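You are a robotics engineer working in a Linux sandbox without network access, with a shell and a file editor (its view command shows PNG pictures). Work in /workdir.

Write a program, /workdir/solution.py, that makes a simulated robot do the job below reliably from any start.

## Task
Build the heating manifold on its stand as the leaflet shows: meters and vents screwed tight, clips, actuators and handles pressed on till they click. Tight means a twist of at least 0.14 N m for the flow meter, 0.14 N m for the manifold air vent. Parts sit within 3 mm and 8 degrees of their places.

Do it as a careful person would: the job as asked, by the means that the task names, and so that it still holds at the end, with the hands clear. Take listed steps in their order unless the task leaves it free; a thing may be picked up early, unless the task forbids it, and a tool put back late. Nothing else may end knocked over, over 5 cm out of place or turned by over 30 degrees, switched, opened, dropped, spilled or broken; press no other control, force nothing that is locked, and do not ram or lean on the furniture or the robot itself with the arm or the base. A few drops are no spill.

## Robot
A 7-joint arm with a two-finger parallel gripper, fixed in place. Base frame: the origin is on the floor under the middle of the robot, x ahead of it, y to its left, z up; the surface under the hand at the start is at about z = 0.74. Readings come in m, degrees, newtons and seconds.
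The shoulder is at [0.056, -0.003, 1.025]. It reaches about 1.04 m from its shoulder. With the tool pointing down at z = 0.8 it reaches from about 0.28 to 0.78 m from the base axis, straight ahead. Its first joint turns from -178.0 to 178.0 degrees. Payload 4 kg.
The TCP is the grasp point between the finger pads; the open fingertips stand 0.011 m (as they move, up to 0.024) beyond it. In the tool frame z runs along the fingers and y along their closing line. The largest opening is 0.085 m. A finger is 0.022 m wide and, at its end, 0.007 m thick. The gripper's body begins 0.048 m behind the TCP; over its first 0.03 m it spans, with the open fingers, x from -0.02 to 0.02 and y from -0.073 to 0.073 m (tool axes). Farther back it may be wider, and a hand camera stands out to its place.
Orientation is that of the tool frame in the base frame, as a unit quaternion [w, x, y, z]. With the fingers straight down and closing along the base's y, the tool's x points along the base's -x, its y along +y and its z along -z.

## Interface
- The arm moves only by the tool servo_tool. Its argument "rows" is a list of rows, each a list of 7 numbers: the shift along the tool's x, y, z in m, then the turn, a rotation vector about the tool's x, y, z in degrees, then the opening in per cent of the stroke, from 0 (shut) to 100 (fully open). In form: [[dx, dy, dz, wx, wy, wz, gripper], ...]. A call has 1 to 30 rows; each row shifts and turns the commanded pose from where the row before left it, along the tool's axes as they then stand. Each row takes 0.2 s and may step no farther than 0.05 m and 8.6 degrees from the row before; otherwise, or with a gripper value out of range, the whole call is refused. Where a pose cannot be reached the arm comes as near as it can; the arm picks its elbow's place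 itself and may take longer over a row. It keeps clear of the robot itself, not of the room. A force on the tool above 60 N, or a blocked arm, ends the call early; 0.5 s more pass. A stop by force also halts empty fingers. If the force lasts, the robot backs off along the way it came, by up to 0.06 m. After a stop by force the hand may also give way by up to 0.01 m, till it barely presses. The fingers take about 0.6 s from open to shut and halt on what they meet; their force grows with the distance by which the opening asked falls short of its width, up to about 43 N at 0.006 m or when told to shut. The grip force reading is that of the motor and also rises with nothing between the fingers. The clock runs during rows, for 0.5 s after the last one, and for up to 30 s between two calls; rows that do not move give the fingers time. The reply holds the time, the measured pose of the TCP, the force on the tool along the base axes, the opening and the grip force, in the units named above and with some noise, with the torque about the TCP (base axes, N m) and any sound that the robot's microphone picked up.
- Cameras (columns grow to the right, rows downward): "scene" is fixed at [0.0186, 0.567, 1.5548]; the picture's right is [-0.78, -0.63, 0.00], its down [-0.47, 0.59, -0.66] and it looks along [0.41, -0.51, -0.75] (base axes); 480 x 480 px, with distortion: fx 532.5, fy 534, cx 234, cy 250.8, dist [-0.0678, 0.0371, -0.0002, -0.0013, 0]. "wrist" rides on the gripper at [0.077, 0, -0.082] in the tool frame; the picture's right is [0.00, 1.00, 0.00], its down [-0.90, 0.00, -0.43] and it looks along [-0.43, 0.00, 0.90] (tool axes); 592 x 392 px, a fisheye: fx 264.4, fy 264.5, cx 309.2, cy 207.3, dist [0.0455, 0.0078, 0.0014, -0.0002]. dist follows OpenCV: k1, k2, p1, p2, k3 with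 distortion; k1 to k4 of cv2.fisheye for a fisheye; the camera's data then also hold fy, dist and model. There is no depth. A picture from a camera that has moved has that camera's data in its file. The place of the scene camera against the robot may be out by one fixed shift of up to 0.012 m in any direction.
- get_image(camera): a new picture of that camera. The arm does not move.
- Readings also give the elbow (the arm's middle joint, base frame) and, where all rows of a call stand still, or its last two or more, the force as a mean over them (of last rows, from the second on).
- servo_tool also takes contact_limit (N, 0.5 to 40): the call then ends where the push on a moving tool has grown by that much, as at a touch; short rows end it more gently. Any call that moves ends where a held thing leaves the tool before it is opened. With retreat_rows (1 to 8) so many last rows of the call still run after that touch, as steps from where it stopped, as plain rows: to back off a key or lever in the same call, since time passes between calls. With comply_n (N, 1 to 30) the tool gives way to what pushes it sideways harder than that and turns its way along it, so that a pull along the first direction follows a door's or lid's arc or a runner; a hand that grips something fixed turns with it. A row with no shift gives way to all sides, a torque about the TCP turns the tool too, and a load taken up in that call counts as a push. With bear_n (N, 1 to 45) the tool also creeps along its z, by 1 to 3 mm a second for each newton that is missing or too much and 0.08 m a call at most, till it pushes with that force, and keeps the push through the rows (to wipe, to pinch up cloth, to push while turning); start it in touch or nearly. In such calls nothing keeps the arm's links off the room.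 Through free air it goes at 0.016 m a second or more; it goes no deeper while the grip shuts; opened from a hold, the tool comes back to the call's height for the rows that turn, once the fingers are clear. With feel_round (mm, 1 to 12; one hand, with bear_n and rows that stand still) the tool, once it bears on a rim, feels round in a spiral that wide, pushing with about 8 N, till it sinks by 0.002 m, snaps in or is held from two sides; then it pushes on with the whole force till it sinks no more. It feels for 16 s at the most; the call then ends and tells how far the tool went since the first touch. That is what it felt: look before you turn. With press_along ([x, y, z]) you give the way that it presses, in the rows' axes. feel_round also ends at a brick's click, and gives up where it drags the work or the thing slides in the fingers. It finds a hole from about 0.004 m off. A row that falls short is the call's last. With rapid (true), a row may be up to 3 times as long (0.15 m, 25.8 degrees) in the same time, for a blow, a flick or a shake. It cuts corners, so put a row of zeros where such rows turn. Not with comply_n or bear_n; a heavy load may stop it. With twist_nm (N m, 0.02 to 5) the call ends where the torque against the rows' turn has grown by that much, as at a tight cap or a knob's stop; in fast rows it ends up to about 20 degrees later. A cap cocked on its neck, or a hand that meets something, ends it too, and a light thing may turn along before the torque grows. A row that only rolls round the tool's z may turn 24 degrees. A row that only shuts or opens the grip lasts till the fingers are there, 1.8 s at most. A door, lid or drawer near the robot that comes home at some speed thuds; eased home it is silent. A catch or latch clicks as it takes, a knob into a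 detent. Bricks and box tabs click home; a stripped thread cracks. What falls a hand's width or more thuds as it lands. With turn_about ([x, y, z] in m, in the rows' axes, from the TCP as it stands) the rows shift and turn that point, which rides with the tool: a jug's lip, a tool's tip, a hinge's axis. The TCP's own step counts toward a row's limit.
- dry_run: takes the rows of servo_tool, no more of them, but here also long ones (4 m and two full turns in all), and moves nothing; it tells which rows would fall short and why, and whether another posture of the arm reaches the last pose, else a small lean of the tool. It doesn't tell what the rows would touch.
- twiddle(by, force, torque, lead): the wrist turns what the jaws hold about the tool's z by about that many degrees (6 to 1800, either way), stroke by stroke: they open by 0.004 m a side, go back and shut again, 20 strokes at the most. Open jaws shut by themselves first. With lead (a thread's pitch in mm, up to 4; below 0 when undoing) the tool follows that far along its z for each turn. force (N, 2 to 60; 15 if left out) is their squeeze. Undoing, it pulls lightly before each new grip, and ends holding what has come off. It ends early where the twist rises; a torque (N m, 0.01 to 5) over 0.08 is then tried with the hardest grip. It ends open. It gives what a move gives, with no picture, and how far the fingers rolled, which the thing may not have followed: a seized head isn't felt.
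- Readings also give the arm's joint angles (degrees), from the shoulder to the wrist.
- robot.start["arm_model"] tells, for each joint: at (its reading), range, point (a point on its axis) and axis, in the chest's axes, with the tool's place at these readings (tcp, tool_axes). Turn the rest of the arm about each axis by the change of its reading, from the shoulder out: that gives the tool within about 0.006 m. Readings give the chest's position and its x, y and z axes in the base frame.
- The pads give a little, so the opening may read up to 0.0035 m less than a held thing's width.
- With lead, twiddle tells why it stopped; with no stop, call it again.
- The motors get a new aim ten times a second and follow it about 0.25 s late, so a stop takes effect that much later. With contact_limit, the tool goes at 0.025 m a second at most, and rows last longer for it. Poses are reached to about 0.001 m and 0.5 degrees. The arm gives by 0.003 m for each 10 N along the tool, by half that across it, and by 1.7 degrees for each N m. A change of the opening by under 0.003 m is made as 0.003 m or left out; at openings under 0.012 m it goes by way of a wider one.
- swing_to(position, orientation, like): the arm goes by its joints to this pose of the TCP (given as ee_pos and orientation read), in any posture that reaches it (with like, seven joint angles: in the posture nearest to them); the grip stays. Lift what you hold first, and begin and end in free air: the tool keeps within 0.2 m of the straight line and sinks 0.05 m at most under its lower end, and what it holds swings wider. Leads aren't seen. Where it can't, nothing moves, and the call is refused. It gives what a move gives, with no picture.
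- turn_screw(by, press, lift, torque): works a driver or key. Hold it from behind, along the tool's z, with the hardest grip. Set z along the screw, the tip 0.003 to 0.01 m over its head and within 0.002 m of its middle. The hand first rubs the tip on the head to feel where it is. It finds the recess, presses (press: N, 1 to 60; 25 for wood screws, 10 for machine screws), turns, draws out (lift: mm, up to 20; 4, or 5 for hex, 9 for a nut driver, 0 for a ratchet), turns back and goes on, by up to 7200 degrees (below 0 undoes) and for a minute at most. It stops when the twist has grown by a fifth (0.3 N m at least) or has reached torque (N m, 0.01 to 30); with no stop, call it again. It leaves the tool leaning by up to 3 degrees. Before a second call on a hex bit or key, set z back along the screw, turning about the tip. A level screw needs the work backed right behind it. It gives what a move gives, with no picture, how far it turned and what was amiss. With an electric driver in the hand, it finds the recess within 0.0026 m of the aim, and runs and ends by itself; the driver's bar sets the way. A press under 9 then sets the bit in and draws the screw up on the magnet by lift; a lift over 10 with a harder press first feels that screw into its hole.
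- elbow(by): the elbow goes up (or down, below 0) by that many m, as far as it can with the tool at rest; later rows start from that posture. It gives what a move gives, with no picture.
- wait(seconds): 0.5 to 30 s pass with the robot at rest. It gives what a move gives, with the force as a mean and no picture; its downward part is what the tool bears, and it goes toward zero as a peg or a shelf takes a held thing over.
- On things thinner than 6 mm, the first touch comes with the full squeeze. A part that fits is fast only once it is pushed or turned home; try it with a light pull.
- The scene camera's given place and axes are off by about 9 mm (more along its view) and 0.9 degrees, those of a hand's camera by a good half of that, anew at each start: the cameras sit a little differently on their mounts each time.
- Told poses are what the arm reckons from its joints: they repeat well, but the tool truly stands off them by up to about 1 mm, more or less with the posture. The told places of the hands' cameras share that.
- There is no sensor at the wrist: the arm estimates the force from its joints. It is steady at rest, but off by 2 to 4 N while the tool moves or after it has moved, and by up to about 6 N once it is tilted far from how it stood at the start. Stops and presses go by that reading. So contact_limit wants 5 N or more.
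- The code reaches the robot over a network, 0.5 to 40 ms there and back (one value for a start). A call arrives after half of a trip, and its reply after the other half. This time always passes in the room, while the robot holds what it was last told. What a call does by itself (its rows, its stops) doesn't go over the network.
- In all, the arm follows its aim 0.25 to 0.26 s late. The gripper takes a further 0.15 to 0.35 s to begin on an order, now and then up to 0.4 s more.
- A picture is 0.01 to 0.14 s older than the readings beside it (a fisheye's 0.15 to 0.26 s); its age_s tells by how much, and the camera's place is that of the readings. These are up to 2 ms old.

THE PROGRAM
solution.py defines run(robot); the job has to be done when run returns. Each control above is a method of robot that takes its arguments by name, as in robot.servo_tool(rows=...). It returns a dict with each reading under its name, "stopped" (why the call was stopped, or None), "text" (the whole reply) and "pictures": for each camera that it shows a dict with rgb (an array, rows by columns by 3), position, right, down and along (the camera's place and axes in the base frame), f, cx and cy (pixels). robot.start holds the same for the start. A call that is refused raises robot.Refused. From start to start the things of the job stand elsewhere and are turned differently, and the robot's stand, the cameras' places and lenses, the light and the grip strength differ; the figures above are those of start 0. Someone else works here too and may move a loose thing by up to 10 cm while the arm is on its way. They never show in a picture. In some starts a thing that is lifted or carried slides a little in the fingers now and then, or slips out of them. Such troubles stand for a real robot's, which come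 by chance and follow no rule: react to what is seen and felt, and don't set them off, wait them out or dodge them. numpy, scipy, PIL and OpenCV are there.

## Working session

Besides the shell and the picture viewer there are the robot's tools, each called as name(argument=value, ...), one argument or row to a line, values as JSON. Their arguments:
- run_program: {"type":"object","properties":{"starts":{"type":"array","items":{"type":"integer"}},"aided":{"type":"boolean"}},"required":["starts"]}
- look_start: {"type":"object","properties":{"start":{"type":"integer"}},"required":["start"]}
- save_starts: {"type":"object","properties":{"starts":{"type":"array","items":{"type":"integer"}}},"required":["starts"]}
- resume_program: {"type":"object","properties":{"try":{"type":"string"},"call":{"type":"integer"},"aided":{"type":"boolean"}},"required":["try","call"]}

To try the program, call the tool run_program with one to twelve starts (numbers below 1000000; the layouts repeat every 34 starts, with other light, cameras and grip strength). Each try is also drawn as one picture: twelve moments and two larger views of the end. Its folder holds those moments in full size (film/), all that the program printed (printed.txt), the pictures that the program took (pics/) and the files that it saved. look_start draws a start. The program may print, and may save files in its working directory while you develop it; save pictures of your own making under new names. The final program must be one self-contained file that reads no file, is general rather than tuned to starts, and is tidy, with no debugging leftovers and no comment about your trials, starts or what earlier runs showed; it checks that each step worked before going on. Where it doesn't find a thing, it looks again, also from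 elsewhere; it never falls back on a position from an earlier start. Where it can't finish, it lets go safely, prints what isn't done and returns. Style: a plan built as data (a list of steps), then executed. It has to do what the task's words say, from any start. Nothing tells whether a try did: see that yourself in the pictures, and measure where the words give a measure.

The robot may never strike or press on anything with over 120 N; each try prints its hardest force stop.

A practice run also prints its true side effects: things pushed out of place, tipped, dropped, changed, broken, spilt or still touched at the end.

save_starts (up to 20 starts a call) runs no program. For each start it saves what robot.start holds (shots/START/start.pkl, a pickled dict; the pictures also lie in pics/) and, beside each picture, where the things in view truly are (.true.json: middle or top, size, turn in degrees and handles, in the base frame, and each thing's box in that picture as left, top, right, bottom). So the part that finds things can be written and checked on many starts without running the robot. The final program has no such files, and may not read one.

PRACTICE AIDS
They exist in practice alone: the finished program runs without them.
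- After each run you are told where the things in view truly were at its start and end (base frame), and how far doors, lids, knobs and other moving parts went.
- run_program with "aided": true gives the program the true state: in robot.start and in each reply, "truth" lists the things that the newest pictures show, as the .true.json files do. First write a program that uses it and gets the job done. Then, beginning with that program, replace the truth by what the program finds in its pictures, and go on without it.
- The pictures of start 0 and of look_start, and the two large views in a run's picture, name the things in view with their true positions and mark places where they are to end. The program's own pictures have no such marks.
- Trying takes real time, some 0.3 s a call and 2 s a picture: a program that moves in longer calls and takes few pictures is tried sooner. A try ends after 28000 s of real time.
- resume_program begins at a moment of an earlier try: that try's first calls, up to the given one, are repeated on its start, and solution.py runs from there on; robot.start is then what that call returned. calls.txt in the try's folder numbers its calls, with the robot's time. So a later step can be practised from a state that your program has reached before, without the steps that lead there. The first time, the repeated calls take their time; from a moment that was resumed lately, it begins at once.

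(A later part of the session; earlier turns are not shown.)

```bash
cd /workdir && cat src/d_arm.py src/e_plan.py
```

```text
# ---------------------------------------------------------------- the arm's postures

SHOULDER, UPPER_ARM, FOREARM, WRIST_TO_TCP = np.array([0.06, 0, 1.0248]), 0.4208, 0.3144, 0.3095
JOINT_LOW, JOINT_HIGH = np.array([[-175, -126, -175, 6, -175, -117, -175], [175, 126, 175, 145, 175, 117, 175]])
FLANGE = np.diag([-1.0, -1, 1])
MAST = np.array([-0.11, 0.14])
DOWN = turn(X, 180)


def spun(axis, radians):
    K, a = np.cross(np.eye(3), axis), np.asarray(radians)[..., None, None]
    return np.eye(3) + np.sin(a) * K + (1 - np.cos(a)) * (K @ K)


def tool_and_forearm(joints):
    """Tool poses, and points along the forearm, for an array of joint angles."""
    q = np.radians(joints).T
    upper = spun(Z, q[0]) @ spun(Y, q[1])
    fore = upper @ spun(Z, -q[2]) @ spun(Y, q[3])
    hand = fore @ spun(Z, -q[4]) @ spun(Y, q[5]) @ spun(Z, -q[6]) @ FLANGE
    forearm = (SHOULDER + UPPER_ARM * upper[:, :, 2])[:, None] + np.linspace(0, FOREARM, 8)[:, None] * fore[:, None, :, 2]
    T = np.tile(np.eye(4), (len(joints), 1, 1))
    T[:, :3, :3], T[:, :3, 3] = hand, forearm[:, -1] + WRIST_TO_TCP * hand[:, :, 2]
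    return T, forearm


def clear_of_mast(forearm):
    return np.linalg.norm(forearm[..., :2] - MAST, axis=-1).min(-1) > 0.172


def postures(tools):
    """Joint angles that reach each tool pose, one set per place of the elbow, and how awkward each is (inf: no)."""
    swivel, shoulder, wrist = np.array(list(itertools.product(range(-45, 46, 15), (1, -1), (1, -1)))).T
    to = (tools[:, :3, 3] - WRIST_TO_TCP * tools[:, :3, 2] - SHOULDER)[:, None]
    d, u = np.linalg.norm(to, axis=-1), unit(to)
    up = unit(Z - u * u[..., 2:])
    lift = np.arccos(((UPPER_ARM ** 2 + d * d - FOREARM ** 2) / (2 * UPPER_ARM * d)).clip(-1, 1))[..., None]
    s = np.radians(swivel)[:, None]
    e = u * np.cos(lift) + np.sin(lift) * (up * np.cos(s) + np.cross(u, up) * np.sin(s))
    q1, q2 = np.arctan2(shoulder * e[..., 1], shoulder * e[..., 0]), shoulder * np.arccos(e[..., 2].clip(-1, 1))
    upper = spun(Z, q1) @ spun(Y, q2)
    f = np.einsum("nkji,nkj->nki", upper, to - e * UPPER_ARM)
    q3 = -np.arctan2(f[..., 1], f[..., 0])
    q4 = np.arccos(((d * d - UPPER_ARM ** 2 - FOREARM ** 2) / (2 * UPPER_ARM * FOREARM)).clip(-1, 1)) + 0 * q3
    M = (upper @ spun(Z, -q3) @ spun(Y, q4)).swapaxes(-1, -2) @ (tools[:, None, :3, :3] @ FLANGE)
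    q5, q6 = -np.arctan2(wrist * M[..., 1, 2], wrist * M[..., 0, 2]), wrist * np.arccos(M[..., 2, 2].clip(-1, 1))
    q = np.degrees(np.stack([q1, q2, q3, q4, q5, q6, -np.arctan2(wrist * M[..., 2, 1], -wrist * M[..., 2, 0])], -1))
    room = np.minimum(q - JOINT_LOW, JOINT_HIGH - q).min(-1)
    cost = np.abs(swivel) / 45 + np.abs(q[..., 2]) / 120 + (np.abs(q[..., 4]) / 130) ** 2 + 2 * ramp(-room, -22, -4) ** 2
    forearm = SHOULDER + np.linspace(e * UPPER_ARM, to, 5, axis=-2)
    return q, np.where((room > 4) & (e[..., 0] > -0.15) & clear_of_mast(forearm), cost, np.inf)


def plumb_postures(tools, rise):
    """The best posture at each tool pose that also serves for a straight move up by rise, and its awkwardness."""
    (q, low), (above, high) = postures(tools), postures(shift(z=rise) @ tools)
    cost = np.where(np.abs(above - q).max(-1) < 60, np.maximum(low, high), np.inf)
    best = np.arange(len(tools)), cost.argmin(1)
    return q[best], cost[best]


def nearest_posture(tool, joints):
    q, cost = (a[0] for a in postures(tool[None]))
    cost = cost + np.abs(q - joints).sum(1) / 40
    return q[cost.argmin()] if np.isfinite(cost.min()) else None


# ---------------------------------------------------------------- the hand and what is in its way

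STROKE = 0.085


def fingertip(width):
    """How far the fingertips stand beyond the TCP."""
    return float(np.interp(width, [0, 0.021, 0.042, 0.06, 0.085], [0.024, 0.0235, 0.0215, 0.018, 0.011]))


@functools.lru_cache(None)
def finger_shapes(width_mm):
    """The fingers and the links behind them."""
    h, tip, wide = width_mm / 2, fingertip(width_mm * MM) / MM, 61 + 12 * width_mm / 85
    finger = [(h, tip), (h + 7, tip), (h + 13.5, tip - 12), (h + 13.5, tip - 42), (h, tip - 42)]
    link = [(h + 2, tip - 39), (h + 16, tip - 39), (h + 32, tip - 48), (wide, -62), (wide, -85), (4, -85), (4, -55)]
    link = cv2.convexHull(np.float32(link))[:, 0]
    return [Shape([Solid("vague", np.array(side) * (k, 1), -half, half, "x") for k in (1, -1)])
            for side, half in ((finger, 11), (link, 19.5))]


@functools.lru_cache(None)
def hand_in_view(width_mm):
    """All that the hand may hide from its camera."""
    h, tip = width_mm / 2, fingertip(width_mm * MM) / MM
    pads = [box("vague", 13, (k * (h - 1), k * (h + 13)), (tip - 45, tip + 1)) for k in (1, -1)]
    return [*finger_shapes(width_mm), Shape(pads + [box("vague", 21, 44, (-90, -44))])]


HAND_BODY = Shape([box("vague", 21, 42, (-100, -48)), rod("vague", 80, -140, -85, sides=12),
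                   rod("vague", 96, -350, -140, sides=12), box("vague", (-55, -30), 19, (-122, -82)),
                   box("vague", (30, 100), 16, (-116, -80)), box("vague", (35, 82), 48, (-167, -138))])


@functools.lru_cache(None)
def hand_points(narrow_mm, wide_mm):
    """Points on the fingers and on the rest of the hand, as it opens from one width to the other."""
    (fingers, links), (open_fingers, open_links) = finger_shapes(narrow_mm), finger_shapes(wide_mm)
    return (np.vstack([fingers.skin(4), open_fingers.skin(4)]),
            np.vstack([links.skin(14), open_links.skin(14), HAND_BODY.skin(14)]))


class Terrain:
    """The height of the highest thing over each spot of the bench."""
    CELL, CORNER, SIZE = 0.002, np.array([-0.2, -1.1]), (750, 1100)

    def __init__(self, bodies):
        self.heights, self.swollen = np.full(self.SIZE, BENCH, np.float32), {}
        for shape, T in bodies:
            for solid in shape.solids:
                cells = self.cells(apply(T, solid.corners))
                (i0, j0), (i1, j1) = np.min(cells, 1), np.max(cells, 1) + 1
                xy = np.stack(np.mgrid[i0:i1, j0:j1], -1) * self.CELL + self.CORNER
                n = solid.normals @ T[:3, :3].T
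                z = (solid.offsets + n @ T[:3, 3] + 0.5 * MM - xy @ n[:, :2].T) / np.where(abs(n[:, 2]) < 1e-6, 1e-6, n[:, 2])
                upper = n[:, 2] > -1e-6
                top = z[..., upper].min(-1)
                patch = self.heights[i0:i1, j0:j1]
                np.maximum(patch, np.where(top >= z[..., ~upper].max(-1), top, 0), out=patch)

    def cells(self, points):
        return tuple(((points[..., k] - self.CORNER[k]) / self.CELL + 0.5).astype(int).clip(0, self.SIZE[k] - 1) for k in (0, 1))

    def under(self, points, margin_mm=0):
        """The greatest height within a margin of each point."""
        if margin_mm not in self.swollen:
            n = int(margin_mm * MM / self.CELL) * 2 + 1
            self.swollen[margin_mm] = cv2.dilate(self.heights, cv2.getStructuringElement(cv2.MORPH_ELLIPSE, (n, n)))
        return self.swollen[margin_mm][self.cells(points)]

    def gap(self, tools, points, margin_mm):
        """For each tool pose, how far points that ride with it stay above all things within a margin."""
        placed = points.astype(np.float32) @ np.float32(tools[:, :3, :3]).swapaxes(1, 2) + np.float32(tools[:, None, :3, 3])
        return (placed[..., 2] - self.under(placed, margin_mm)).min(1)

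    def arm_clear(self, joints):
        forearm = tool_and_forearm(joints)[1]
        return ((forearm[..., 2] - self.under(forearm, 60)).min(1) > 0.06) & clear_of_mast(forearm)

    def strain(self, tools, narrow, wide, rise=0.06):
        """How tight and awkward it is to lower the hand to each pose (inf: it can't be done), and its joint angles."""
        fingers, body = hand_points(round(narrow / MM), round(wide / MM))
        cost, joints = np.full(len(tools), np.inf), np.zeros((len(tools), 7))
        k = np.arange(len(tools))
        for points, margin, least in ((fingers[::25], 2, 1.2), (body[::25], 8, 5), (fingers, 2, 1.2), (body, 8, 5)):
            k = k[self.gap(tools[k], points, margin) > least * MM]
        if len(k):
            joints[k], cost[k] = plumb_postures(tools[k], rise)
            k = k[np.isfinite(cost[k])]
        if len(k):
            cost[k] += np.where(self.arm_clear(joints[k]), 0, np.inf) + 0.5 * (self.gap(tools[k], body, 14) < 14 * MM)
            cost[k] += 1.5 * (self.gap(tools[k], fingers, 4) < MM) + 0.5 * (self.gap(tools[k], fingers, 8) < MM)
        return cost, joints


# ---------------------------------------------------------------- moving

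class Setback(Exception):
    """Something did not go as planned; the step is tried anew from what the cameras then show."""


class Arm:
    def __init__(self, robot):
        self.robot, self.heard, self.load = robot, "", np.zeros((0, 3))
        self.read(robot.start)
        self.aim, self.opening = self.tool, self.width

    def read(self, reply):
        w, x, y, z = reply["orientation"]
        self.tool = pose(reply["ee_pos"], Rotation.from_quat([x, y, z, w]).as_matrix())
        self.joints, self.force = np.array(reply["joint angles"]), np.array(reply["contact_force"])
        self.width, self.squeeze = reply["gripper_width"], reply["gripper_force"]
        self.heard += "".join(line for line in reply["text"].split("\n") if line.startswith("heard"))
        return reply

    def rows(self, steps, **options):
        grip = float(np.clip(self.opening / STROKE * 100, 0, 100))
        return self.read(self.robot.servo_tool(rows=[[*map(float, step), grip] for step in steps], **options))

    def hold(self, count=2, **options):
        return self.rows([np.zeros(6)] * count, **options)

    def jaws(self, opening):
        self.opening = opening
        self.hold(2)

    def move(self, goal, step=0.03, **options):
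        """Straight to a pose. Returns why it was stopped, or None."""
        way = goal[:3, 3] - self.aim[:3, 3]
        spin = Rotation.from_matrix(self.aim[:3, :3].T @ goal[:3, :3]).as_rotvec()
        n = int(np.clip(max(np.linalg.norm(way) / step, np.degrees(np.linalg.norm(spin)) / 6) + 1, 1, 29))
        axes = self.aim[:3, :3] @ Rotation.from_rotvec(np.outer(np.arange(n), spin / n)).as_matrix()
        steps = [np.r_[way / n @ R, np.degrees(spin / n)] for R in axes]
        stopped = self.rows(steps + [np.zeros(6)], **options)["stopped"]
        astray = np.linalg.norm(self.tool[:3, 3] - goal[:3, 3]) > 3 * MM
        self.aim = self.tool if stopped or astray else goal
        return stopped

    def rise(self, height, step=0.015):
        goal = shift(z=height) @ self.tool
        self.move(shift(z=height) @ self.aim, step)
        if goal[2, 3] - self.tool[2, 3] > 4 * MM:
            self.move(goal, step)

    def settle(self, goal):
        """To a nearby pose in free air, as exactly as the joints' steps allow."""
        self.move(goal, 0.01)
        for _ in range(5):
            miss = goal[:3, 3] - self.tool[:3, 3]
            if np.linalg.norm(miss[:2]) < 0.35 * MM and abs(miss[2]) < MM:
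                return
            if np.linalg.norm(miss) > 4 * MM:
                raise Setback("the hand does not get to its place")
            self.move(pose(0.7 * miss) @ self.aim)

    def lower(self, depth, force=7):
        """Straight down till it touches, by depth at the most. Returns whether it touched."""
        return bool(self.move(shift(z=-depth) @ self.aim, 0.003, contact_limit=force))

    def swing(self, goal, joints):
        x, y, z, w = Rotation.from_matrix(goal[:3, :3]).as_quat()
        reply = self.read(self.robot.swing_to(position=goal[:3, 3].tolist(), orientation=[w, x, y, z], like=joints.tolist()))
        self.aim = self.tool if reply["stopped"] else goal
        if reply["stopped"]:
            raise Setback(reply["stopped"])

    def swing_clear(self, terrain, start, end, snug):
        """Whether the joints may go straight from start to end; snug allows less room near both ends."""
        joints = np.linspace(start, end, int(np.abs(end - start).max() / (1 if snug else 2.5)) + 3)
        tools = tool_and_forearm(joints)[0]
        p = tools[:, :3, 3]
        chord = unit(p[-1] - p[0])
        if p[:, 2].min() < min(p[0, 2], p[-1, 2]) - 0.04 or np.linalg.norm(np.cross(p - p[0], chord), axis=1).max() > 0.17:
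            return False
        fingers, body = hand_points(round(self.width / MM), round(self.width / MM))
        points = np.vstack([fingers[::12], body[::3], self.load])
        near = snug & (np.minimum(np.linalg.norm(p - p[0], axis=1), np.linalg.norm(p - p[-1], axis=1)) < 0.07)
        return (terrain.arm_clear(joints).all() and (terrain.gap(tools[~near], points, 24) > 0.018).all()
                and (terrain.gap(tools[near], points, 8) > 0.01).all())

    def travel(self, terrain, goal, joints):
        """Up as far as needed, across by the joints (by way of a high posture if need be), and straight down."""
        def ladder(tool, q):
            for height in np.arange(8) * 0.04:
                near = nearest_posture(shift(z=height) @ tool, q)
                if height and (near is None or np.abs(near - q).max() > 50):
                    return
                q = near if height else q
                yield height, q

        def route(ends, snug):
            pairs = sorted(itertools.product(ladder(self.tool, self.joints), ends), key=lambda p: p[0][0] + p[1][0])
            return next((p for p in pairs if self.swing_clear(terrain, p[0][1], p[1][1], snug)), None)

        def ways():
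            ends = list(ladder(goal, joints))
            here, there = (heading(T[:3, 3] - WRIST_TO_TCP * T[:3, 2] - SHOULDER) for T in (self.tool, goal))
            stops = [np.array([here + s * (there - here), *posture, self.joints[6] + s * (joints[6] - self.joints[6])])
                     for s in (0.5, 1, 0) for posture in ((12, 0, 85, 0, 83), (30, 0, 50, 0, 100))]
            for snug in (False, True):
                yield goal, route(ends, snug)
                for q in stops:
                    if any(self.swing_clear(terrain, q, end, snug) for _, end in ends):
                        yield tool_and_forearm(q[None])[0][0], route([(0, q)], snug)
            yield tool_and_forearm(stops[4][None])[0][0], route([(0, stops[4])], True)

        joints = nearest_posture(goal, joints)
        for _ in range(0 if joints is None else 6):
            target, way = next(((target, way) for target, way in ways() if way), (None, None))
            if way is None:
                break
            (up, _), (down, q) = way
            if up:
                self.rise(up, 0.025)
                continue
            self.swing(shift(z=down) @ target, q)
            if down and self.move(goal):
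                break
            if target is goal:
                return
        raise Setback("no free way for the arm")


# ---------------------------------------------------------------- choosing grasps and places

MOST_LEAN = 58
PLAY = 6 * MM


@dataclass
class Grasp:
    """The tool's pose in the part's frame, the part's width there, and how the hand gets to it where the part lies."""
    G: np.ndarray
    width: float
    cost: float
    opening: float = 0.0
    joints: np.ndarray = None


@dataclass
class Move:
    """A grasp, and the pose to which the part is taken with it."""
    grasp: Grasp
    T: np.ndarray
    joints: np.ndarray
    cost: float


@functools.lru_cache(None)
def grasp_table(kind):
    """All grasps that the part's own shape allows: tool poses, widths, costs and a number for each attitude."""
    rows = []
    for rank, (axis, point, width) in enumerate(kind.grips):
        side = X if axis is Z else np.cross(axis, -Z)
        fingers, links = finger_shapes(round(width + 3))
        skin, tip = kind.shape.skin(4), fingertip(width * MM) / MM
        for pitch, roll in itertools.product(range(0, 360, 5), (0, 180)):
            attitude = at(*point) @ pose(axes=np.c_[side, axis, np.cross(side, axis)]) @ turn(Y, pitch) @ turn(Z, roll)
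            for depth, offset in itertools.product((3, 5, 8, 12), (0, -3, 3, -6, 6)):
                G = attitude @ at(offset, 0, depth - tip)
                inside = apply(inverse(G), skin)
                if inside[:, 2].min() > -0.04 and fingers.outside(inside).min() > 0 and links.outside(inside).min() > 0:
                    cost = 0.15 * rank + 3 / min(depth, 11 - abs(offset)) + 0.03 * abs(offset) - 0.01 * depth
                    rows.append((G, width * MM, cost, pitch + roll / 180 + 400 * round(width)))
    G, width, cost, attitude = (np.array(column) for column in zip(*rows))
    n = max(kind.spins // 2, 1)
    return ((spins_of(kind, np.eye(4))[:n, None] @ G).reshape(-1, 4, 4), np.tile(width, n), np.tile(cost, n),
            (attitude * n + np.arange(n)[:, None]).ravel().astype(int))


def lean_of(axes):
    """The angle between the tool's z and straight down, for an array of poses."""
    return np.degrees(np.arccos(-axes[..., 2, 2].clip(-1, 1)))


def grasps(thing, terrain, rest=np.eye(4), lean=MOST_LEAN, most=16):
    """The best ways to pick a thing up that let the hand lean by lean at most once the thing is turned to a rest."""
    G, width, cost, attitude = grasp_table(thing.kind)
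    k = np.nonzero(-G[:, :3, 2] @ rest[2, :3] > np.cos(np.radians(lean + 1)))[0]
    tools, after = thing.T @ G[k], rest @ G[k]
    cost = cost[k] + (lean_of(tools) / 80) ** 2 + (lean_of(after) / 80) ** 2 + 2 * np.abs(tools[:, 2, 1]) + 2 * np.abs(after[:, 2, 1])
    order = np.argsort(cost)
    order = order[(lean_of(tools[order]) < MOST_LEAN) & (np.abs(tools[order, 2, 1]) < 0.55)]
    found = {}
    for batch in np.array_split(order, len(order) // 800 + 1):
        for w, play in itertools.product(set(width[k[batch]]), (PLAY, PLAY * 0.6)):
            some = np.array([i for i in batch[width[k[batch]] == w] if attitude[k[i]] not in found], int)
            strain, joints = terrain.strain(tools[some], w, w + 2 * play)
            for j in np.argsort(strain + cost[some])[:np.isfinite(strain).sum()]:
                i = some[j]
                found.setdefault(attitude[k[i]], Grasp(G[k[i]], w, cost[i] + strain[j] + (play < PLAY), w + 2 * play, joints[j]))
        if len(found) >= 2 * most:
            break
    return sorted(found.values(), key=lambda grasp: grasp.cost)[:most]


def moves(picks, goals, costs, terrain):
    """The ways to take the part to one of the goal poses with one of the grasps, the best first."""
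    found = []
    for grasp in picks:
        tools = goals @ grasp.G
        k = np.nonzero((lean_of(tools) < MOST_LEAN) & (np.abs(tools[:, 2, 1]) < 0.55))[0]
        strain, joints = terrain.strain(tools[k], grasp.width, grasp.width + PLAY * 1.4)
        total = grasp.cost + strain + costs[k] + np.abs(joints - grasp.joints).sum(1) / 600
        found += [Move(grasp, goals[k[i]], joints[i], total[i]) for i in np.nonzero(np.isfinite(total))[0]]
    return sorted(found, key=lambda move: move.cost)


def spins_of(kind, T):
    return np.array([T @ turn(Z, 360 * k / kind.spins) for k in range(kind.spins)])


def levelled(kind, T):
    """The same pose of a round part, but named so that its x is level; a ring's z points up."""
    if kind is RING and T[2, 2] < -0.5:
        T = T @ pose(kind.shape.centre) @ UPSIDE_DOWN @ pose(-kind.shape.centre)
    return T @ turn(Z, -heading((T[2, 1], T[2, 0]))) if kind.spins > 2 and abs(T[2, 2]) < 0.8 else T


def free_spots(stand, terrain):
    """Bare places on the bench, beside the stand and in easy reach, and how unhandy each is."""
    grid = np.array(list(itertools.product(np.arange(-0.48, 0.49, 0.04), np.arange(-0.16, 0.17, 0.04), [0])))
    spots = apply(stand, grid[np.abs(grid[:, 0]) > 0.22])
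    reach = np.linalg.norm((spots - SHOULDER)[:, :2], axis=1)
    cost = (np.abs(reach - 0.52) / 0.14) ** 2 + (terrain.under(spots, 60) > BENCH + MM)
    good = (terrain.under(spots, 44) < BENCH + MM) & (reach < 0.7)
    return spots[good], cost[good]


def move_to_seat(thing, seat, terrain):
    lean = 0 if thing.kind.stands else MOST_LEAN
    goals = spins_of(thing.kind, seat)
    return next(iter(moves(grasps(thing, terrain, lean=lean), goals, np.zeros(len(goals)), terrain)), None)


def move_to_bench(thing, rest, stand, terrain, will_do, later=None):
    """The best move to a free spot, in a rest, from which the thing will do; later is the terrain there, if not as now."""
    picks = grasps(thing, terrain, rest)
    spots, costs = free_spots(stand, later or terrain)
    costs = costs + 2 * np.linalg.norm(spots - thing.centre, axis=1)
    yaws, tried = range(0, 360, 30), []
    for batch in np.array_split(np.argsort(costs), len(spots) // 12 + 1):
        goals = np.array([thing.kind.resting(rest, spot, yaw) for spot in spots[batch] for yaw in yaws]).reshape(-1, 4, 4)
        for move in moves(picks, goals, np.repeat(costs[batch], len(yaws)), later or terrain):
            if not any(np.abs(move.T[:3, :3] - T[:3, :3]).max() < 0.1 and np.abs(move.T - T)[:3, 3].max() < 0.07 for T in tried):
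                if will_do(Thing(thing.kind, move.T)):
                    return move
                tried.append(move.T)
                if len(tried) > 30:
                    return None
    return None


def move_toward_seat(thing, seat, stand, terrain):
    """A move that leaves the thing where one move fewer takes it to its seat: stood upright, or laid more handily."""
    kind = thing.kind

    def seatable(there):
        return move_to_seat(there, seat, terrain)

    def raisable(there):
        return move_to_bench(there, kind.rests[0], stand, terrain, lambda _: True)

    move = move_to_bench(thing, kind.rests[0], stand, terrain, seatable)
    if move is None and kind.stands:
        move = move_to_bench(thing, kind.rests[1], stand, terrain, raisable)
    return move
```

```bash
cd /workdir && cat src/f_find.py dev/t3.py dev/x0.py dev/x1.py dev/x2.py dev/s1.py dev/proxy.py dev/mk.sh dev/lg.sh dev/sh.py dev/lib.py dev/data.py
```

```text
# ---------------------------------------------------------------- finding things by their colours

SURE = 0.42


def tones(rgb, bare, surely):
    """Chroma and log lightness of each pixel against the bench around it; masks tell where the bench may be bare."""
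    small = cv2.resize(rgb, None, fx=0.25, fy=0.25, interpolation=cv2.INTER_AREA)
    light = np.log(small.mean(-1) + 6)
    bare, plain = bare[2::4, 2::4], surely[2::4, 2::4]
    plain = plain if plain.sum() > 200 else small.mean(-1) > 25
    grey = np.median(small[plain], 0)
    for limit in (0.06, 0.03):
        tint = np.linalg.norm(chroma(small * grey.mean() / grey), axis=-1)
        plain = plain & (tint <= max(limit, np.percentile(tint[plain], 20)))
        grey = np.median(small[plain], 0)
    v, u = (np.indices(light.shape) - np.reshape(light.shape, (2, 1, 1)) / 2) / len(light)
    terms, level = np.stack([u * 0 + 1, u, v, u * u, u * v, v * v], -1), np.log(grey.mean() + 6)
    for spread in (0.25, 0.2, 0.15):
        A = (terms * (plain * np.exp(-0.5 * ((light - level) / spread) ** 2))[..., None]).reshape(-1, 6).T
        level = terms @ np.linalg.solve(A @ terms.reshape(-1, 6) + np.diag([1e-6] + [5] * 5), A @ light.ravel())
    for spread in (0.12, 0.1):
        weight = bare * (tint < 0.03) * np.exp(-0.5 * ((light - level) / spread) ** 2)
        total, mass = (cv2.GaussianBlur(a, (0, 0), 7) for a in (weight * (light - level), weight))
        level = level + total / (mass + 0.1)
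    level = cv2.resize(np.float32(level), rgb.shape[1::-1])
    rgb = cv2.GaussianBlur(rgb, (0, 0), 0.6)
    balanced, glare = rgb * (grey.mean() / grey), 0.25 * ramp(rgb.mean(-1), 205, 250)
    balanced += ramp(rgb, 232, 250) * (balanced.max(-1, keepdims=True) - balanced)
    return chroma(balanced * (110 / np.exp(level))[..., None]), np.log(balanced.mean(-1) + 6) - level + glare


def likenesses(colour, light):
    """The log likelihood of each pixel for each material; a vague one is as good as the best."""
    found = []
    for a, b, lightness, *spread in MATERIAL_LOOKS[:VAGUE].tolist():
        along = np.float32(unit((a, b)) if abs(a) > 0.1 else unit((1, 0.5)))
        off = colour - np.float32([a, b])
        d2 = (off @ along / spread[0]) ** 2 + (off @ np.float32([-along[1], along[0]]) / spread[1]) ** 2
        d2 += ((light - lightness) / spread[2]) ** 2
        found.append(np.log((1 + d2 / 5) ** -4 / np.float32(np.prod(spread)) + 8))
    found[0] = np.logaddexp(found[0], found[MATERIAL_INDEX["shade"]] - 1)
    return np.stack(found + [np.max(found, 0)], -1)


def grain(colour, light):
    """How plainly an edge runs through each pixel, as a complex number whose angle is twice that of the edge."""
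    layers = np.float32(np.dstack([light, colour * 3]))
    slope = (cv2.Sobel(layers, -1, 0, 1) - 1j * cv2.Sobel(layers, -1, 1, 0)) / 8
    doubled = (slope ** 2).sum(-1) / ((np.abs(slope) ** 2).sum(-1) + 0.06 ** 2)
    doubled = np.dstack([doubled.real, doubled.imag])
    return (cv2.GaussianBlur(doubled, (0, 0), 0.6) + cv2.GaussianBlur(doubled, (0, 0), 2.5)).view(np.complex64)[..., 0]


class Study:
    """A view, with the likeness of each pixel to each material and with what the known things account for."""

    def __init__(self, view, bodies, stand=None):
        rows, columns = view.rgb.shape[:2]
        pixels = np.stack(np.meshgrid(np.arange(columns), np.arange(rows)), -1)
        self.view, self.rays = view, view.rays(pixels[::2, ::2].reshape(-1, 2) + 0.5)
        self.usable = view.shows(pixels)
        self.depth = (BENCH - view.eye[2]) / self.rays[:, 2].clip(None, -0.2)
        self.material = np.where(self.rays[:, 2] < -0.2, 0, VAGUE)
        surely = self.usable if stand is None else self.usable & self.picture(
            BARE_BENCH.outside(apply(inverse(stand), view.eye + self.rays * self.depth[:, None])) < 0)
        self.render(hiding(bodies)(view))
        bare = self.usable & self.picture(self.material == 0)
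        self.tones = tones(view.rgb, bare, bare & surely)
        self.likeness, self.grain = likenesses(*self.tones), grain(*self.tones)
        self.account_for([])

    def picture(self, values):
        return values.reshape(len(self.usable) // 2, -1).repeat(2, 0).repeat(2, 1)

    def render(self, bodies):
        depth, material, _, _ = first_hits(self.view, self.rays, bodies)
        self.material, self.depth = np.where(depth < self.depth, material, self.material), np.minimum(depth, self.depth)

    def account_for(self, bodies):
        self.render(bodies)
        expected, self.known = self.picture(self.material), np.zeros(self.usable.shape, np.float32)
        self.range = np.float32(self.picture(self.depth + 6 * MM) ** 2 * self.usable)
        for m in np.unique(self.material):
            np.maximum(self.known, self.likeness[..., m] * cv2.dilate(np.uint8(expected == m), np.ones((3, 3))), out=self.known)

    def locate(self, points):
        """The pixel of each point: exactly, as row and column, and whether nothing known hides the point."""
        pixels, to = self.view.project(points), points - np.float32(self.view.eye)
        x, y = ((pixels[..., k] + 0.5).astype(int).clip(0, self.known.shape[1 - k] - 1) for k in (0, 1))
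        return pixels, y, x, np.einsum("...k,...k", to, to) < self.range[y, x]

    def gain(self, points, material):
        """How much better than the known things a material at each point accounts for its pixel, and if it shows."""
        _, y, x, shown = self.locate(points)
        return (self.likeness[y, x, material] - self.known[y, x]).clip(-3, 3) * shown, shown

    def edges_along(self, points, directions):
        pixels, y, x, shown = self.locate(points)
        way = (self.view.project(points + directions * MM) - pixels) @ [1, 1j]
        return (self.grain[y, x] * way.conj() ** 2).real / (np.abs(way) ** 2 + 0.02) * shown

    def clarity(self, points):
        """How well points are seen from here: 1 at an easy distance and angle, falling to 0."""
        to = self.view.eye - points
        distance = np.linalg.norm(to, axis=-1)
        return np.minimum(0.35 / distance, 1) ** 2 * ramp(to[..., 2] / distance, 0.25, 0.6) * self.gain(points, 0)[1]


def evidence(shape, poses, studies):
    """For each pose, the gain summed over all that shows of the shape, and the share of the shape that shows."""
    points, normals, material = shape.facets
    R = np.float32(poses[:, :3, :3])
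    placed = points @ R.swapaxes(1, 2) + np.float32(poses[:, None, :3, 3])
    total, seen = np.zeros(len(poses)), np.zeros(len(poses))
    for study in studies:
        toward = np.float32(unit(study.view.eye - placed.mean(1)))
        facing = np.maximum(np.einsum("nk,nkj->nj", toward, R) @ normals.T, 0)
        gain, shown = study.gain(placed, material)
        total, seen = total + (gain * facing).sum(1), seen + (shown * facing).sum(1)
    return total, seen


def edge_evidence(shape, poses, studies):
    """For each pose, how well the pictures' edges run along those of the shape."""
    points, directions, sides, sharp = shape.ridges
    R, origins, total = np.float32(poses[:, :3, :3]), np.float32(poses[:, :3, 3]), 0
    for study in studies:
        toward = np.einsum("nk,nkj->nj", np.float32(study.view.eye) - origins, R) - np.float32(shape.centre)
        one, other = toward @ sides[:, 0].T > 0, toward @ sides[:, 1].T > 0
        drawn = (one != other) + np.float32(0.4) * (one & other & sharp)
        n, k = np.nonzero(drawn)
        turned = [np.einsum("nij,nj->ni", R[n], a[k]) for a in (points, directions)]
        total = total + np.bincount(n, study.edges_along(turned[0] + origins[n], turned[1]) * drawn[n, k], len(R)) / drawn.sum(1).mean()
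    return total


def clearest(studies, shape, centre, most):
    probes = centre + np.array([(0, 0, 1), (1, 0, 0.5), (-1, 0, 0.5), (0, 1, 0.5), (0, -1, 0.5)]) * min(shape.radius, 0.1) * [0.6, 0.6, 0.3]
    clarity = np.array([study.clarity(probes).mean() for study in studies])
    return [studies[i] for i in np.argsort(-clarity)[:most] if clarity[i] > 0.2 * clarity.max()]


def likely_places(kind, studies, grid):
    """Points of a grid on the bench at which the kind's colours show and are not accounted for, the likeliest first."""
    shape = kind.shape
    points = np.float32(grid + Z * apply(kind.resting(kind.rests[0], (0, 0, 0)), shape.facets[0])[:, 2].mean())
    materials, total, mass = [MATERIAL_INDEX[name] for name in kind.colours], 0, 0.3
    for study in studies:
        clarity, (_, y, x, _) = study.clarity(points)[..., None], study.locate(points)
        looks = study.likeness[y, x]
        plain = ramp(looks[..., materials] - looks[..., VAGUE:], -1.5, -0.5) * ramp(looks[..., materials] - study.known[y, x, None], 0.3, 2)
        total, mass = total + clarity * plain * (0.1 + np.abs(study.grain[y, x, None])), mass + clarity
    cell = np.linalg.norm(grid[0, 1] - grid[0, 0])
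    heat = np.atleast_3d(cv2.GaussianBlur(np.float32(total / mass), (0, 0), shape.radius / 2.5 / cell)).prod(-1) ** (1 / len(materials))
    while heat.max() > 0.004:
        place = grid[np.unravel_index(heat.argmax(), heat.shape)]
        yield place
        heat[np.linalg.norm(grid - place, axis=-1) < min(shape.radius * 1.2, 0.07)] = 0


def dropped(shape, poses, ground):
    """The poses, let down or lifted till the shape rests on the ground."""
    points = shape.skin(max(6, round(shape.radius / 8 / MM))) @ poses[:, :3, :3].swapaxes(1, 2) + poses[:, None, :3, 3]
    poses = poses.copy()
    poses[:, 2, 3] -= (points[..., 2] - ground.under(points)).min(1)
    return poses


def search(kind, place, studies, ground):
    """The pose near a place that best fits the colours and edges in the pictures."""
    rng, shape = np.random.default_rng(0), kind.shape
    extent = np.maximum(np.ptp(shape.corners, axis=0) / 2, max(0.015, shape.radius / 4))

    def shaken(poses, count, way, yaw, tilt):
        poses = poses.repeat(count, 0)
        keep = (np.arange(len(poses)) % count > 0)[:, None]
        R = Rotation.from_rotvec(keep * rng.normal(0, (tilt, tilt, yaw), (len(poses), 3)), degrees=True).as_matrix()
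        centres = np.einsum("nij,nj->ni", poses[:, :3, :3], shape.centre + keep * rng.normal(0, way * extent, (len(poses), 3)))
        centres += poses[:, :3, 3]
        poses[:, :3, :3] = R @ poses[:, :3, :3]
        poses[:, :3, 3] = centres - poses[:, :3, :3] @ shape.centre
        return dropped(shape, poses, ground)

    starts = np.array([kind.resting(rest, place, yaw) for rest in kind.rests for yaw in range(0, 360, 15)])
    count = 2000 // len(starts)
    poses = shaken(starts, count, 0.45, 5, 0)
    for keep, scale in ((24, 1), (16, 0.7), (10, 0.5), (6, 0.3), (3, 0.15), (1, 0)):
        score = (evidence(shape, poses, studies)[0] + 3 * edge_evidence(shape, poses, studies)).reshape(-1, count)
        best = np.argsort(-score.max(1))[:keep]
        poses, count = poses[best * count + score[best].argmax(1)], 400 // keep
        if scale:
            poses = shaken(poses, count, 0.22 * scale, 8 * scale, 4 * scale * bool(kind.grips))
    return poses[0]


def hiding(bodies):
    """What may hide a thing in a view: the given bodies and the hand."""
    return lambda view: [*bodies, *((shape, view.tool) for shape in hand_in_view(round(view.width / MM)))]


def refined(kind, T, studies, bodies):
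    sigma = (3, 3, 1.5, 2, 2, 5) if kind.grips else (3, 3, 0, 0, 0, 5)
    return fit(kind.shape, T, [s.view for s in studies], sigma, hiding(bodies), (5, 3))[0]


def sureness(kind, T, studies):
    """How well colours and edges bear out that a thing lies so: about 1 if it does, under SURE if it doesn't."""
    (colours,), (seen,) = evidence(kind.shape, T[None], studies)
    edges = edge_evidence(kind.shape, T[None], studies)
    return float(max(colours, 0) * np.max(edges, initial=0) / (seen + 0.25) ** 2 / kind.plain)


def find(kind, count, studies, grid, ground, bodies):
    """Up to count things of a kind that the known bodies do not account for, and places that call for a closer look."""
    good, doubtful = [], []
    for tried, place in enumerate(itertools.islice(likely_places(kind, studies, grid), count + 10)):
        if len(good) >= count and tried > count + 1:
            break
        near = clearest(studies, kind.shape, place, 3)
        if near and not any(kind.shape.outside(apply(inverse(thing.T), place + Z * 0.01)) < 0.012 for _, thing in good):
            T = search(kind, place, near, ground)
            near = clearest(studies, kind.shape, apply(T, kind.shape.centre), 5) or near
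            thing = Thing(kind, refined(kind, T, near, bodies))
            sure = sureness(kind, thing.T, near)
            thing.info = (sure,)
            if sure < SURE:
                doubtful.append((sure, thing))
            elif not any(sure <= other_sure and overlap(thing, other) for other_sure, other in good):
                good = [(s, other) for s, other in good if not overlap(thing, other)] + [(sure, thing)]
    good, doubtful = (sorted(found, key=lambda pair: -pair[0]) for found in (good, doubtful))
    return [thing for _, thing in good[:count]], [thing for _, thing in good[count:] + doubtful]


def overlap(one, other):
    inside = other.kind.shape.outside(apply(inverse(other.T) @ one.T, one.kind.shape.facets[0])) < 2 * MM
    return inside.mean() > 0.2 or np.linalg.norm(one.centre - other.centre) < 0.012
from dev.data import *
def grid_of(T,x,y,step):
    g=np.stack(np.meshgrid(np.arange(*x,step),np.arange(*y,step),[0],indexing='ij'),-1)[:,:,0]; return apply(T,g)
ST=pickle.load(open('tmp/stands.pkl','rb')); NAME={'flow bar':'flow bar','return bar':'return bar','lock ring':'red lock ring','saddle clip':'saddle clip','flow meter':'flow meter','actuator':'valve actuator','air vent':'manifold air vent'}
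def one(s):
    T,m=ST[s]; V=views_of(s,m); t=time.time()
    if T[:2,1]@T[:2,3]<0: T=T@turn(Z,180)
    th=Thing(STAND,T); m,q=calibrate([th],[st.view for st in clearest([Study(v,[]) for v in V],STAND.shape,th.centre,9)],m)
    for v in V: v.set_mount(m)
    things=[th]; S=[Study(v,[th.body],th.T) for v in V]; tr=truth(s); out='== %d st %.2f %.2f'%(s,*[sureness(STAND,x,clearest([Study(v,[]) for v in V],STAND.shape,th.centre,5)) for x in (th.T,th.T@turn(Z,180))])
    for kind in [LEAFLET,*BARS.values(),*FITTINGS,*SMALL_PARTS]:
        g=grid_of(th.T,(-.62,.62),(-.29,.34),0.004)
        ground=Terrain([x.body for x in things if x.kind in (STAND,CRADLE,*HOLDERS)] if kind.grips else [])
        F,D=find(kind,kind.count,S,g,ground,[x.body for x in things]); things+=F; out+=' '+kind.name[-4:]+':'
        for st in S: st.account_for([f.body for f in F])
        for f in F+D[:1]:
            c=[x for x in tr if x['name']==NAME.get(kind.name)]
            if c:
                x=min(c,key=lambda x:np.linalg.norm(f.centre-x['centre'])); e='%.0f'%(np.linalg.norm(f.centre-x['centre'])*1000)
                if 'bar' in kind.name: e+='/%d'%wrap(heading(f.T[:3,0])-x['yaw'])
            elif kind.grips: e='-'
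            else: L=inverse(th.T)@f.T; e='%d,%d'%tuple(L[:2,3]*1000)
            out+=' %s(%d)'%(e,f.info[0]*100) if f in F else ' [%d]'%(f.info[0]*100)
        out+='!'*(kind.count-len(F))
        if kind is LEAFLET and F:
            things[-1]=Thing(LEAFLET_ROOM,F[0].T)
            S=[Study(v,[x.body for x in things],th.T) for v in V]
        if kind is HOLDERS[1]: out+='\n   '
    pickle.dump((m,[(x.kind.name,x.kind.shape.radius,x.T,getattr(x,'info',(1,1))) for x in things]),open('tmp/found%d.pkl'%s,'wb'))
    return out+' t=%.0f'%(time.time()-t)
if __name__=='__main__':
    import multiprocessing as mp
    for o in mp.Pool(2).imap(one,[int(a) for a in sys.argv[1:]] or list(SURV)): print(o)
MOUNT3=pose(np.array([74.1,3.16,-76.32])*MM,CAMERA[:3,:3]@Rotation.from_rotvec([-0.02,-0.08,0.23],degrees=True).as_matrix())
S3=pose((.5243,-.04916,.74))@turn(Z,-89.94)
BAR3={c:S3@at(0,BAR_Y[c],BAR_Z[c]) for c in BAR_Y}
def th(k,r,x,y,yaw): return Thing(k,k.resting(k.rests[r],(x*MM,y*MM,.74),yaw))
LEAF=Shape([Solid('white',[(205,0),(380,0),(380,270)],-260,260,'x'),box('white',900,(500,600),(0,900))])
class Ex:
    def __init__(s,robot):
        s.robot=Proxy(robot); s.arm=Arm(s.robot)
        s.fixed=[Thing(STAND,S3)]+[Thing(BARS[c],BAR3[c]) for c in BARS]+[th(CRADLE,0,335,134.5,90),th(CRADLE,0,335,-245.5,90),th(HOLDERS[0],0,594.5,211.8,90),th(HOLDERS[1],0,471.4,325,90)]
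        s.p=dict(r1=th(RING,0,535,243,0),r2=th(RING,0,393.8,444.1,0),r3=th(RING,0,272.3,42.2,0),c1=th(CLIP,1,348,358,44),c2=th(CLIP,1,551.7,400.6,-4.2),c3=th(CLIP,1,465.8,-421.4,-12.7),c4=th(CLIP,1,258,-172,-72),
          m1=th(METER,0,488.7,149,123.7),m2=th(METER,0,658.8,130.2,-3),m3=th(METER,0,675,62,-81),a1=th(ACTUATOR,1,619.4,-362.4,87.7),a2=th(ACTUATOR,1,586,-248,91),a3=th(ACTUATOR,1,688,1,8),
          v1=th(VENT,0,722.1,214.2,335),v2=th(VENT,0,410,238,0),hb=th(HANDLES['blue'],1,546.9,-423.4,12.2),hr=th(HANDLES['red'],1,404.7,-250.5,-46.1))
    def terrain(s,*without): return Terrain([t.body for t in s.fixed+list(s.p.values()) if t not in without]+[(LEAF,S3)])
    def look(s):
        s.arm.read(s.robot.wait(seconds=0.5)); return View(s.robot.get_image(camera='wrist')['pictures']['wrist'],s.arm.tool[:3,3],s.arm.width,MOUNT3)
    def fingers(s,v): return [(x,v.tool) for x in finger_shapes(round(v.width/MM))]
    def pick(s,t,g):
        a=s.arm; a.jaws(g.opening); P=t.T@g.G; a.travel(s.terrain(),shift(z=.05)@P,g.joints); v=s.look()
        T,q=fit(t.kind.shape,t.T,[v],(3,3,0,0,0,5),s.fingers,(10,5,3)); log('  refit',round(q,2),np.round((apply(T,t.kind.shape.centre)-t.centre)*1000,1)); 
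        if q>0.25: t.T=T
        P=t.T@g.G; a.settle(shift(z=.03)@P); a.lower(.03); a.hold(); P=a.tool; a.jaws(max(0,g.width-.012)); a.hold(3); G=inverse(t.T)@P; a.rise(.02,.005); a.rise(.04)
        H=inverse(G); H=shift(y=-(H@inverse(inverse(g.G)))[1,3])@H; return s.inhand(t,H)
    def inhand(s,t,H):
        v=s.look(); T,q=fit(t.kind.shape,v.tool@H,[v],(3,.5,3,.5,8,.5),s.fingers,(8,4,3),v.tool[:3,:3]); H2=inverse(v.tool)@T; c=t.kind.shape.centre
        log('  inhand',round(q,2),np.round((apply(H2,c)-apply(H,c))*1000,1),np.round(Rotation.from_matrix((H2@inverse(H))[:3,:3]).as_rotvec(degrees=True),1)); s.H2=H2
        s.arm.load=apply(H,t.kind.shape.skin(14)); return H
    def carry(s,t,m,H,above=.02):
        a=s.arm; P=m.T@inverse(H); a.travel(s.terrain(t),shift(z=above+.02)@P,m.joints); s.inhand(t,H); a.settle(shift(z=above)@P); 
        a.lower(above+.004); a.hold(3); log('  set: above goal by',np.round((a.tool[:3,3]-P[:3,3])*1000,1)); t.T=a.tool@H; s.look()
    def release(s,g):
        s.arm.jaws(g.width+.008); s.arm.load=np.zeros((0,3)); s.arm.rise(.06); s.look()
    def bring(s,t,seat,above=.02,off=(0,0)):
        for i in range(4):
            t.T=levelled(t.kind,t.T); te=s.terrain(t); m=move_to_seat(t,seat,te); last=m is not None
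            m=m or move_toward_seat(t,seat,S3,te)
            log('PLAN',t.kind.name,last,'cost %.1f'%m.cost,'lean',int(lean_of(t.T@m.grasp.G)),int(lean_of(m.T@m.grasp.G)),'w',m.grasp.width,np.round(m.T[:3,3]*1000),np.round(m.grasp.joints),np.round(m.joints))
            if last: m.T=at(*off)@m.T
            H=s.pick(t,m.grasp); s.carry(t,m,H,above if last else .02); s.release(m.grasp)
            if last: return m
            t.T=m.T
    def press(s,T,top,forces=(10,15,20,25,30,35,40,45)):
        a=s.arm; te=s.terrain(); tools=np.array([T@at(0,0,top+24)@turn(Z,y)@DOWN for y in range(0,360,90)]); c,q=te.strain(shift(z=.012)@tools,0,0); P=tools[c.argmin()]
        a.jaws(0); a.travel(te,shift(z=.03)@P,q[c.argmin()]); a.settle(shift(z=.015)@P); a.lower(.018,6); a.heard=''; log('  press home z',P[2,3]*1000)
        for f in forces:
            a.hold(8,bear_n=f)
            if a.heard: break
        a.rise(.05); s.look()
def run(robot):
    e=Ex(robot); a=e.arm; p=e.p; p['hr'].T=BAR3['red']@at(STEM_X,0,23)
    t=p['m1']; S=BAR3['red']@at(0,0,16); e.do(t,spins_of(METER,S),(0,58),above=.025)
    t.T=S@at(0,0,(t.T[2,3]-S[2,3])/MM); te=e.terrain(t); g=grasps(t,te,(0,0))[0]; a.jaws(g.opening); P=t.T@g.G; a.travel(e.terrain(),shift(z=.05)@P,g.joints); e.look(); a.settle(shift(z=.03)@P); a.lower(.03); e.look()
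    for i in range(3):
        r=a.read(e.robot.twiddle(by=1080,force=15,torque=0.2,lead=1.5)); log(r['text']); e.look()
def screw(e,t,S):
    a=e.arm; t.T=S@at(0,0,(t.T[2,3]-S[2,3])/MM); te=e.terrain(t); g=grasps(t,te,lean=0)[0]; a.jaws(g.opening); P=t.T@g.G; a.travel(e.terrain(),shift(z=.05)@P,g.joints); e.look(); a.settle(shift(z=.03)@P); a.lower(.03)
    for i in range(4):
        r=a.read(e.robot.twiddle(by=1080,force=15,torque=0.2,lead=1.5))
        if r['stopped']: break
    e.look(); a.aim=a.tool; a.opening=a.width; a.rise(.06)
def run(robot):
    e=Ex(robot); a=e.arm; p=e.p; p['hr'].T=BAR3['red']@at(STEM_X,0,23); p['m1'].T=BAR3['red']@at(0,0,16); p['r1'].T=BAR3['red']@at(0,0,40)
    t=p['v1']; S=BAR3['blue']@at(VENT_X,0,16); e.bring(t,S,.025); screw(e,t,S)
    t=p['a1']; S=BAR3['blue']@at(0,0,20); e.bring(t,S); e.press(S,50)
    r=e.robot.get_image(camera='scene'); log(r.get('truth'))
def lookout(azimuth, reach, lean, height):
    return pose(SHOULDER * [1, 1, 0]) @ turn(Z, azimuth) @ shift(reach, 0, height) @ turn(Y, -lean) @ turn(X, 180)
def run(robot):
    c=np.mean([t['centre'] for t in robot.start['truth']],0) if isinstance(robot.start['truth'],list) else np.mean([t['centre'] for t in robot.start['truth']['things']],0)
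    mid=heading(c-SHOULDER)
    robot=Proxy(robot); a=Arm(robot); a.jaws(0); te=Terrain([(Shape([box('vague',(0,1200),1000,(0,160))]),shift(z=BENCH))])
    P=[lookout(az,.40,10,1.02) for az in range(-96,97,24) if abs(az)<50 or abs(az-mid)<72]+[lookout(az,.60,25,1.04) for az in range(108,-109,-24) if abs(az-mid)<72]
    for T in P:
        q,cost=postures(T[None]); a.travel(te,T,q[0,cost[0].argmin()]); a.read(robot.wait(seconds=.5)); robot.get_image(camera='wrist')

import pickle
STD=('time_s','ee_pos','orientation','contact_force','moment','gripper_width','gripper_force','joint angles','elbow','chest position','chest axes','mean force',"joints allow a turn about the tool's z of",'stops so far','truth')
LOG=open('log.txt','w')
def log(*a): print(*a,file=LOG,flush=True)
class Proxy:
    def __init__(s,robot): s.r=robot; s.start=robot.start; s.Refused=robot.Refused; s.n=0; s.last=robot.start; s.D=[]; s.f=open('pics.pkl','wb')
    def __getattr__(s,name):
        def call(**kw):
            import sys
            f=sys._getframe(1); names=[]
            while f and len(names)<5:
                if f.f_code.co_name not in ('rows','call','<lambda>','<genexpr>'): names.append(f.f_code.co_name)
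                f=f.f_back
            who='<'.join(n for n in names[:3])
            try: r=getattr(s.r,name)(**kw)
            except s.Refused as e: log('REFUSED',name,who,e); raise
            s.n+=1
            if name=='get_image':
                pickle.dump(dict(tag=who,pic=r['pictures'][kw['camera']],p=np.array(s.last['ee_pos']),w=s.last['gripper_width'],n=s.n,truth=r.get('truth')),s.f); s.f.flush(); s.D.append(0)
                log(s.n,'PIC',len(s.D)-1,who); return r
            s.last=r
            ex=[l for l in r['text'].split('\n') if l.split(':')[0] not in STD]
            if name!='wait' or ex: log(s.n,name[:5],who,r['time_s'],np.round(np.array(r['ee_pos'])*1000,1),'F',r['contact_force'],'w',r['gripper_width'],r['gripper_force'],*['%s=%s'%x for x in kw.items() if x[0] in('bear_n','feel_round','by')],*[e.replace('the force on the tool changed by as much as was asked','TOUCH').split('; the commanded pose now')[0][:330] for e in ex])
            return r
        return call
#!/bin/bash
cd /workdir; cat src/[a-z]_*.py dev/proxy.py dev/$1.py > solution.py
#!/bin/bash
cat $(ls -d /workdir/runs/* | tail -1)/log.txt | grep -v -e "wait  " "$@" | cut -c1-330
import pickle,sys,glob
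sys.path.insert(0,'/workdir')
from dev.tools import sheet
def load(run):
    D=[]; f=open(run+'/pics.pkl','rb')
    while True:
        try: D.append(pickle.load(f))
        except Exception: return D
if __name__=='__main__':
    a=sys.argv[1:]; run=sorted(glob.glob('/workdir/runs/*'))[-1]
    if a and '_' in a[0]: run=glob.glob('/workdir/runs/'+a.pop(0)+'*')[0]
    full=a and a[0]=='f' and a.pop(0)
    D=load(run); k=[int(x) for x in a] or range(len(D))
    sheet([D[i]['pic']['rgb'] if full else D[i]['pic']['rgb'][60:380,130:490] for i in k],3 if full else 4,labels=['%d %s'%(i,D[i]['tag'][5:]) for i in k],scale=0.9 if full else 1)
import sys,pickle,glob,time,json; sys.path.insert(0,'/workdir')
for f in sorted(glob.glob('/workdir/src/*.py')): exec(compile(open(f).read(),f,'exec'))
from dev.tools import sheet
np.set_printoptions(precision=2,suppress=True,linewidth=170)
import sys; sys.path.insert(0,'/workdir')
from dev.lib import *
from dev.sh import load
SURV={0:'020_start0',**{s:'021_start%d'%s for s in (5,6,9,15,21,23,26,29,32)}}
def views_of(s,mount=None):
    return [View(d['pic'],d['p'],d['w'],CAMERA if mount is None else mount) for d in load('/workdir/runs/'+SURV[s])]
def truth(s): return json.load(open(f'/workdir/shots/{s%34}/pics/000_scene.true.json'))['things']
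def overlay(v,bodies,zoom=2,others=(),crop=True,size=None):
    im=cv2.resize(np.clip(v.rgb,0,255).astype(np.uint8),None,fx=zoom,fy=zoom,interpolation=cv2.INTER_CUBIC); allp=[]
    for k,(sh,T) in enumerate(bodies):
        p,uv,nn,ch,e=outline(sh,T,v,[b for j,b in enumerate(bodies) if j!=k]+list(others))
        if len(p)==0: continue
        off,sc=edge_profiles(v,uv,nn,ch,3); sup=(sc*np.exp(-0.5*(off/0.9)**2)).max(1)
        for q,s in zip((uv+0.5)*zoom-0.5,sup): cv2.circle(im,tuple(np.round(q).astype(int)),1 if zoom>2 else 0,(0,255,0) if s>0.3 else (255,0,255),-1)
        allp.append((uv+.5)*zoom)
    if crop and allp:
        a=np.vstack(allp); lo=np.maximum(a.min(0)-15,0).astype(int); hi=(a.max(0)+15).astype(int); im=im[lo[1]:hi[1],lo[0]:hi[0]]
    if size: f=size/max(im.shape[:2]); im=cv2.resize(im,None,fx=f,fy=f,interpolation=cv2.INTER_AREA if f<1 else cv2.INTER_LINEAR)
    return im
```

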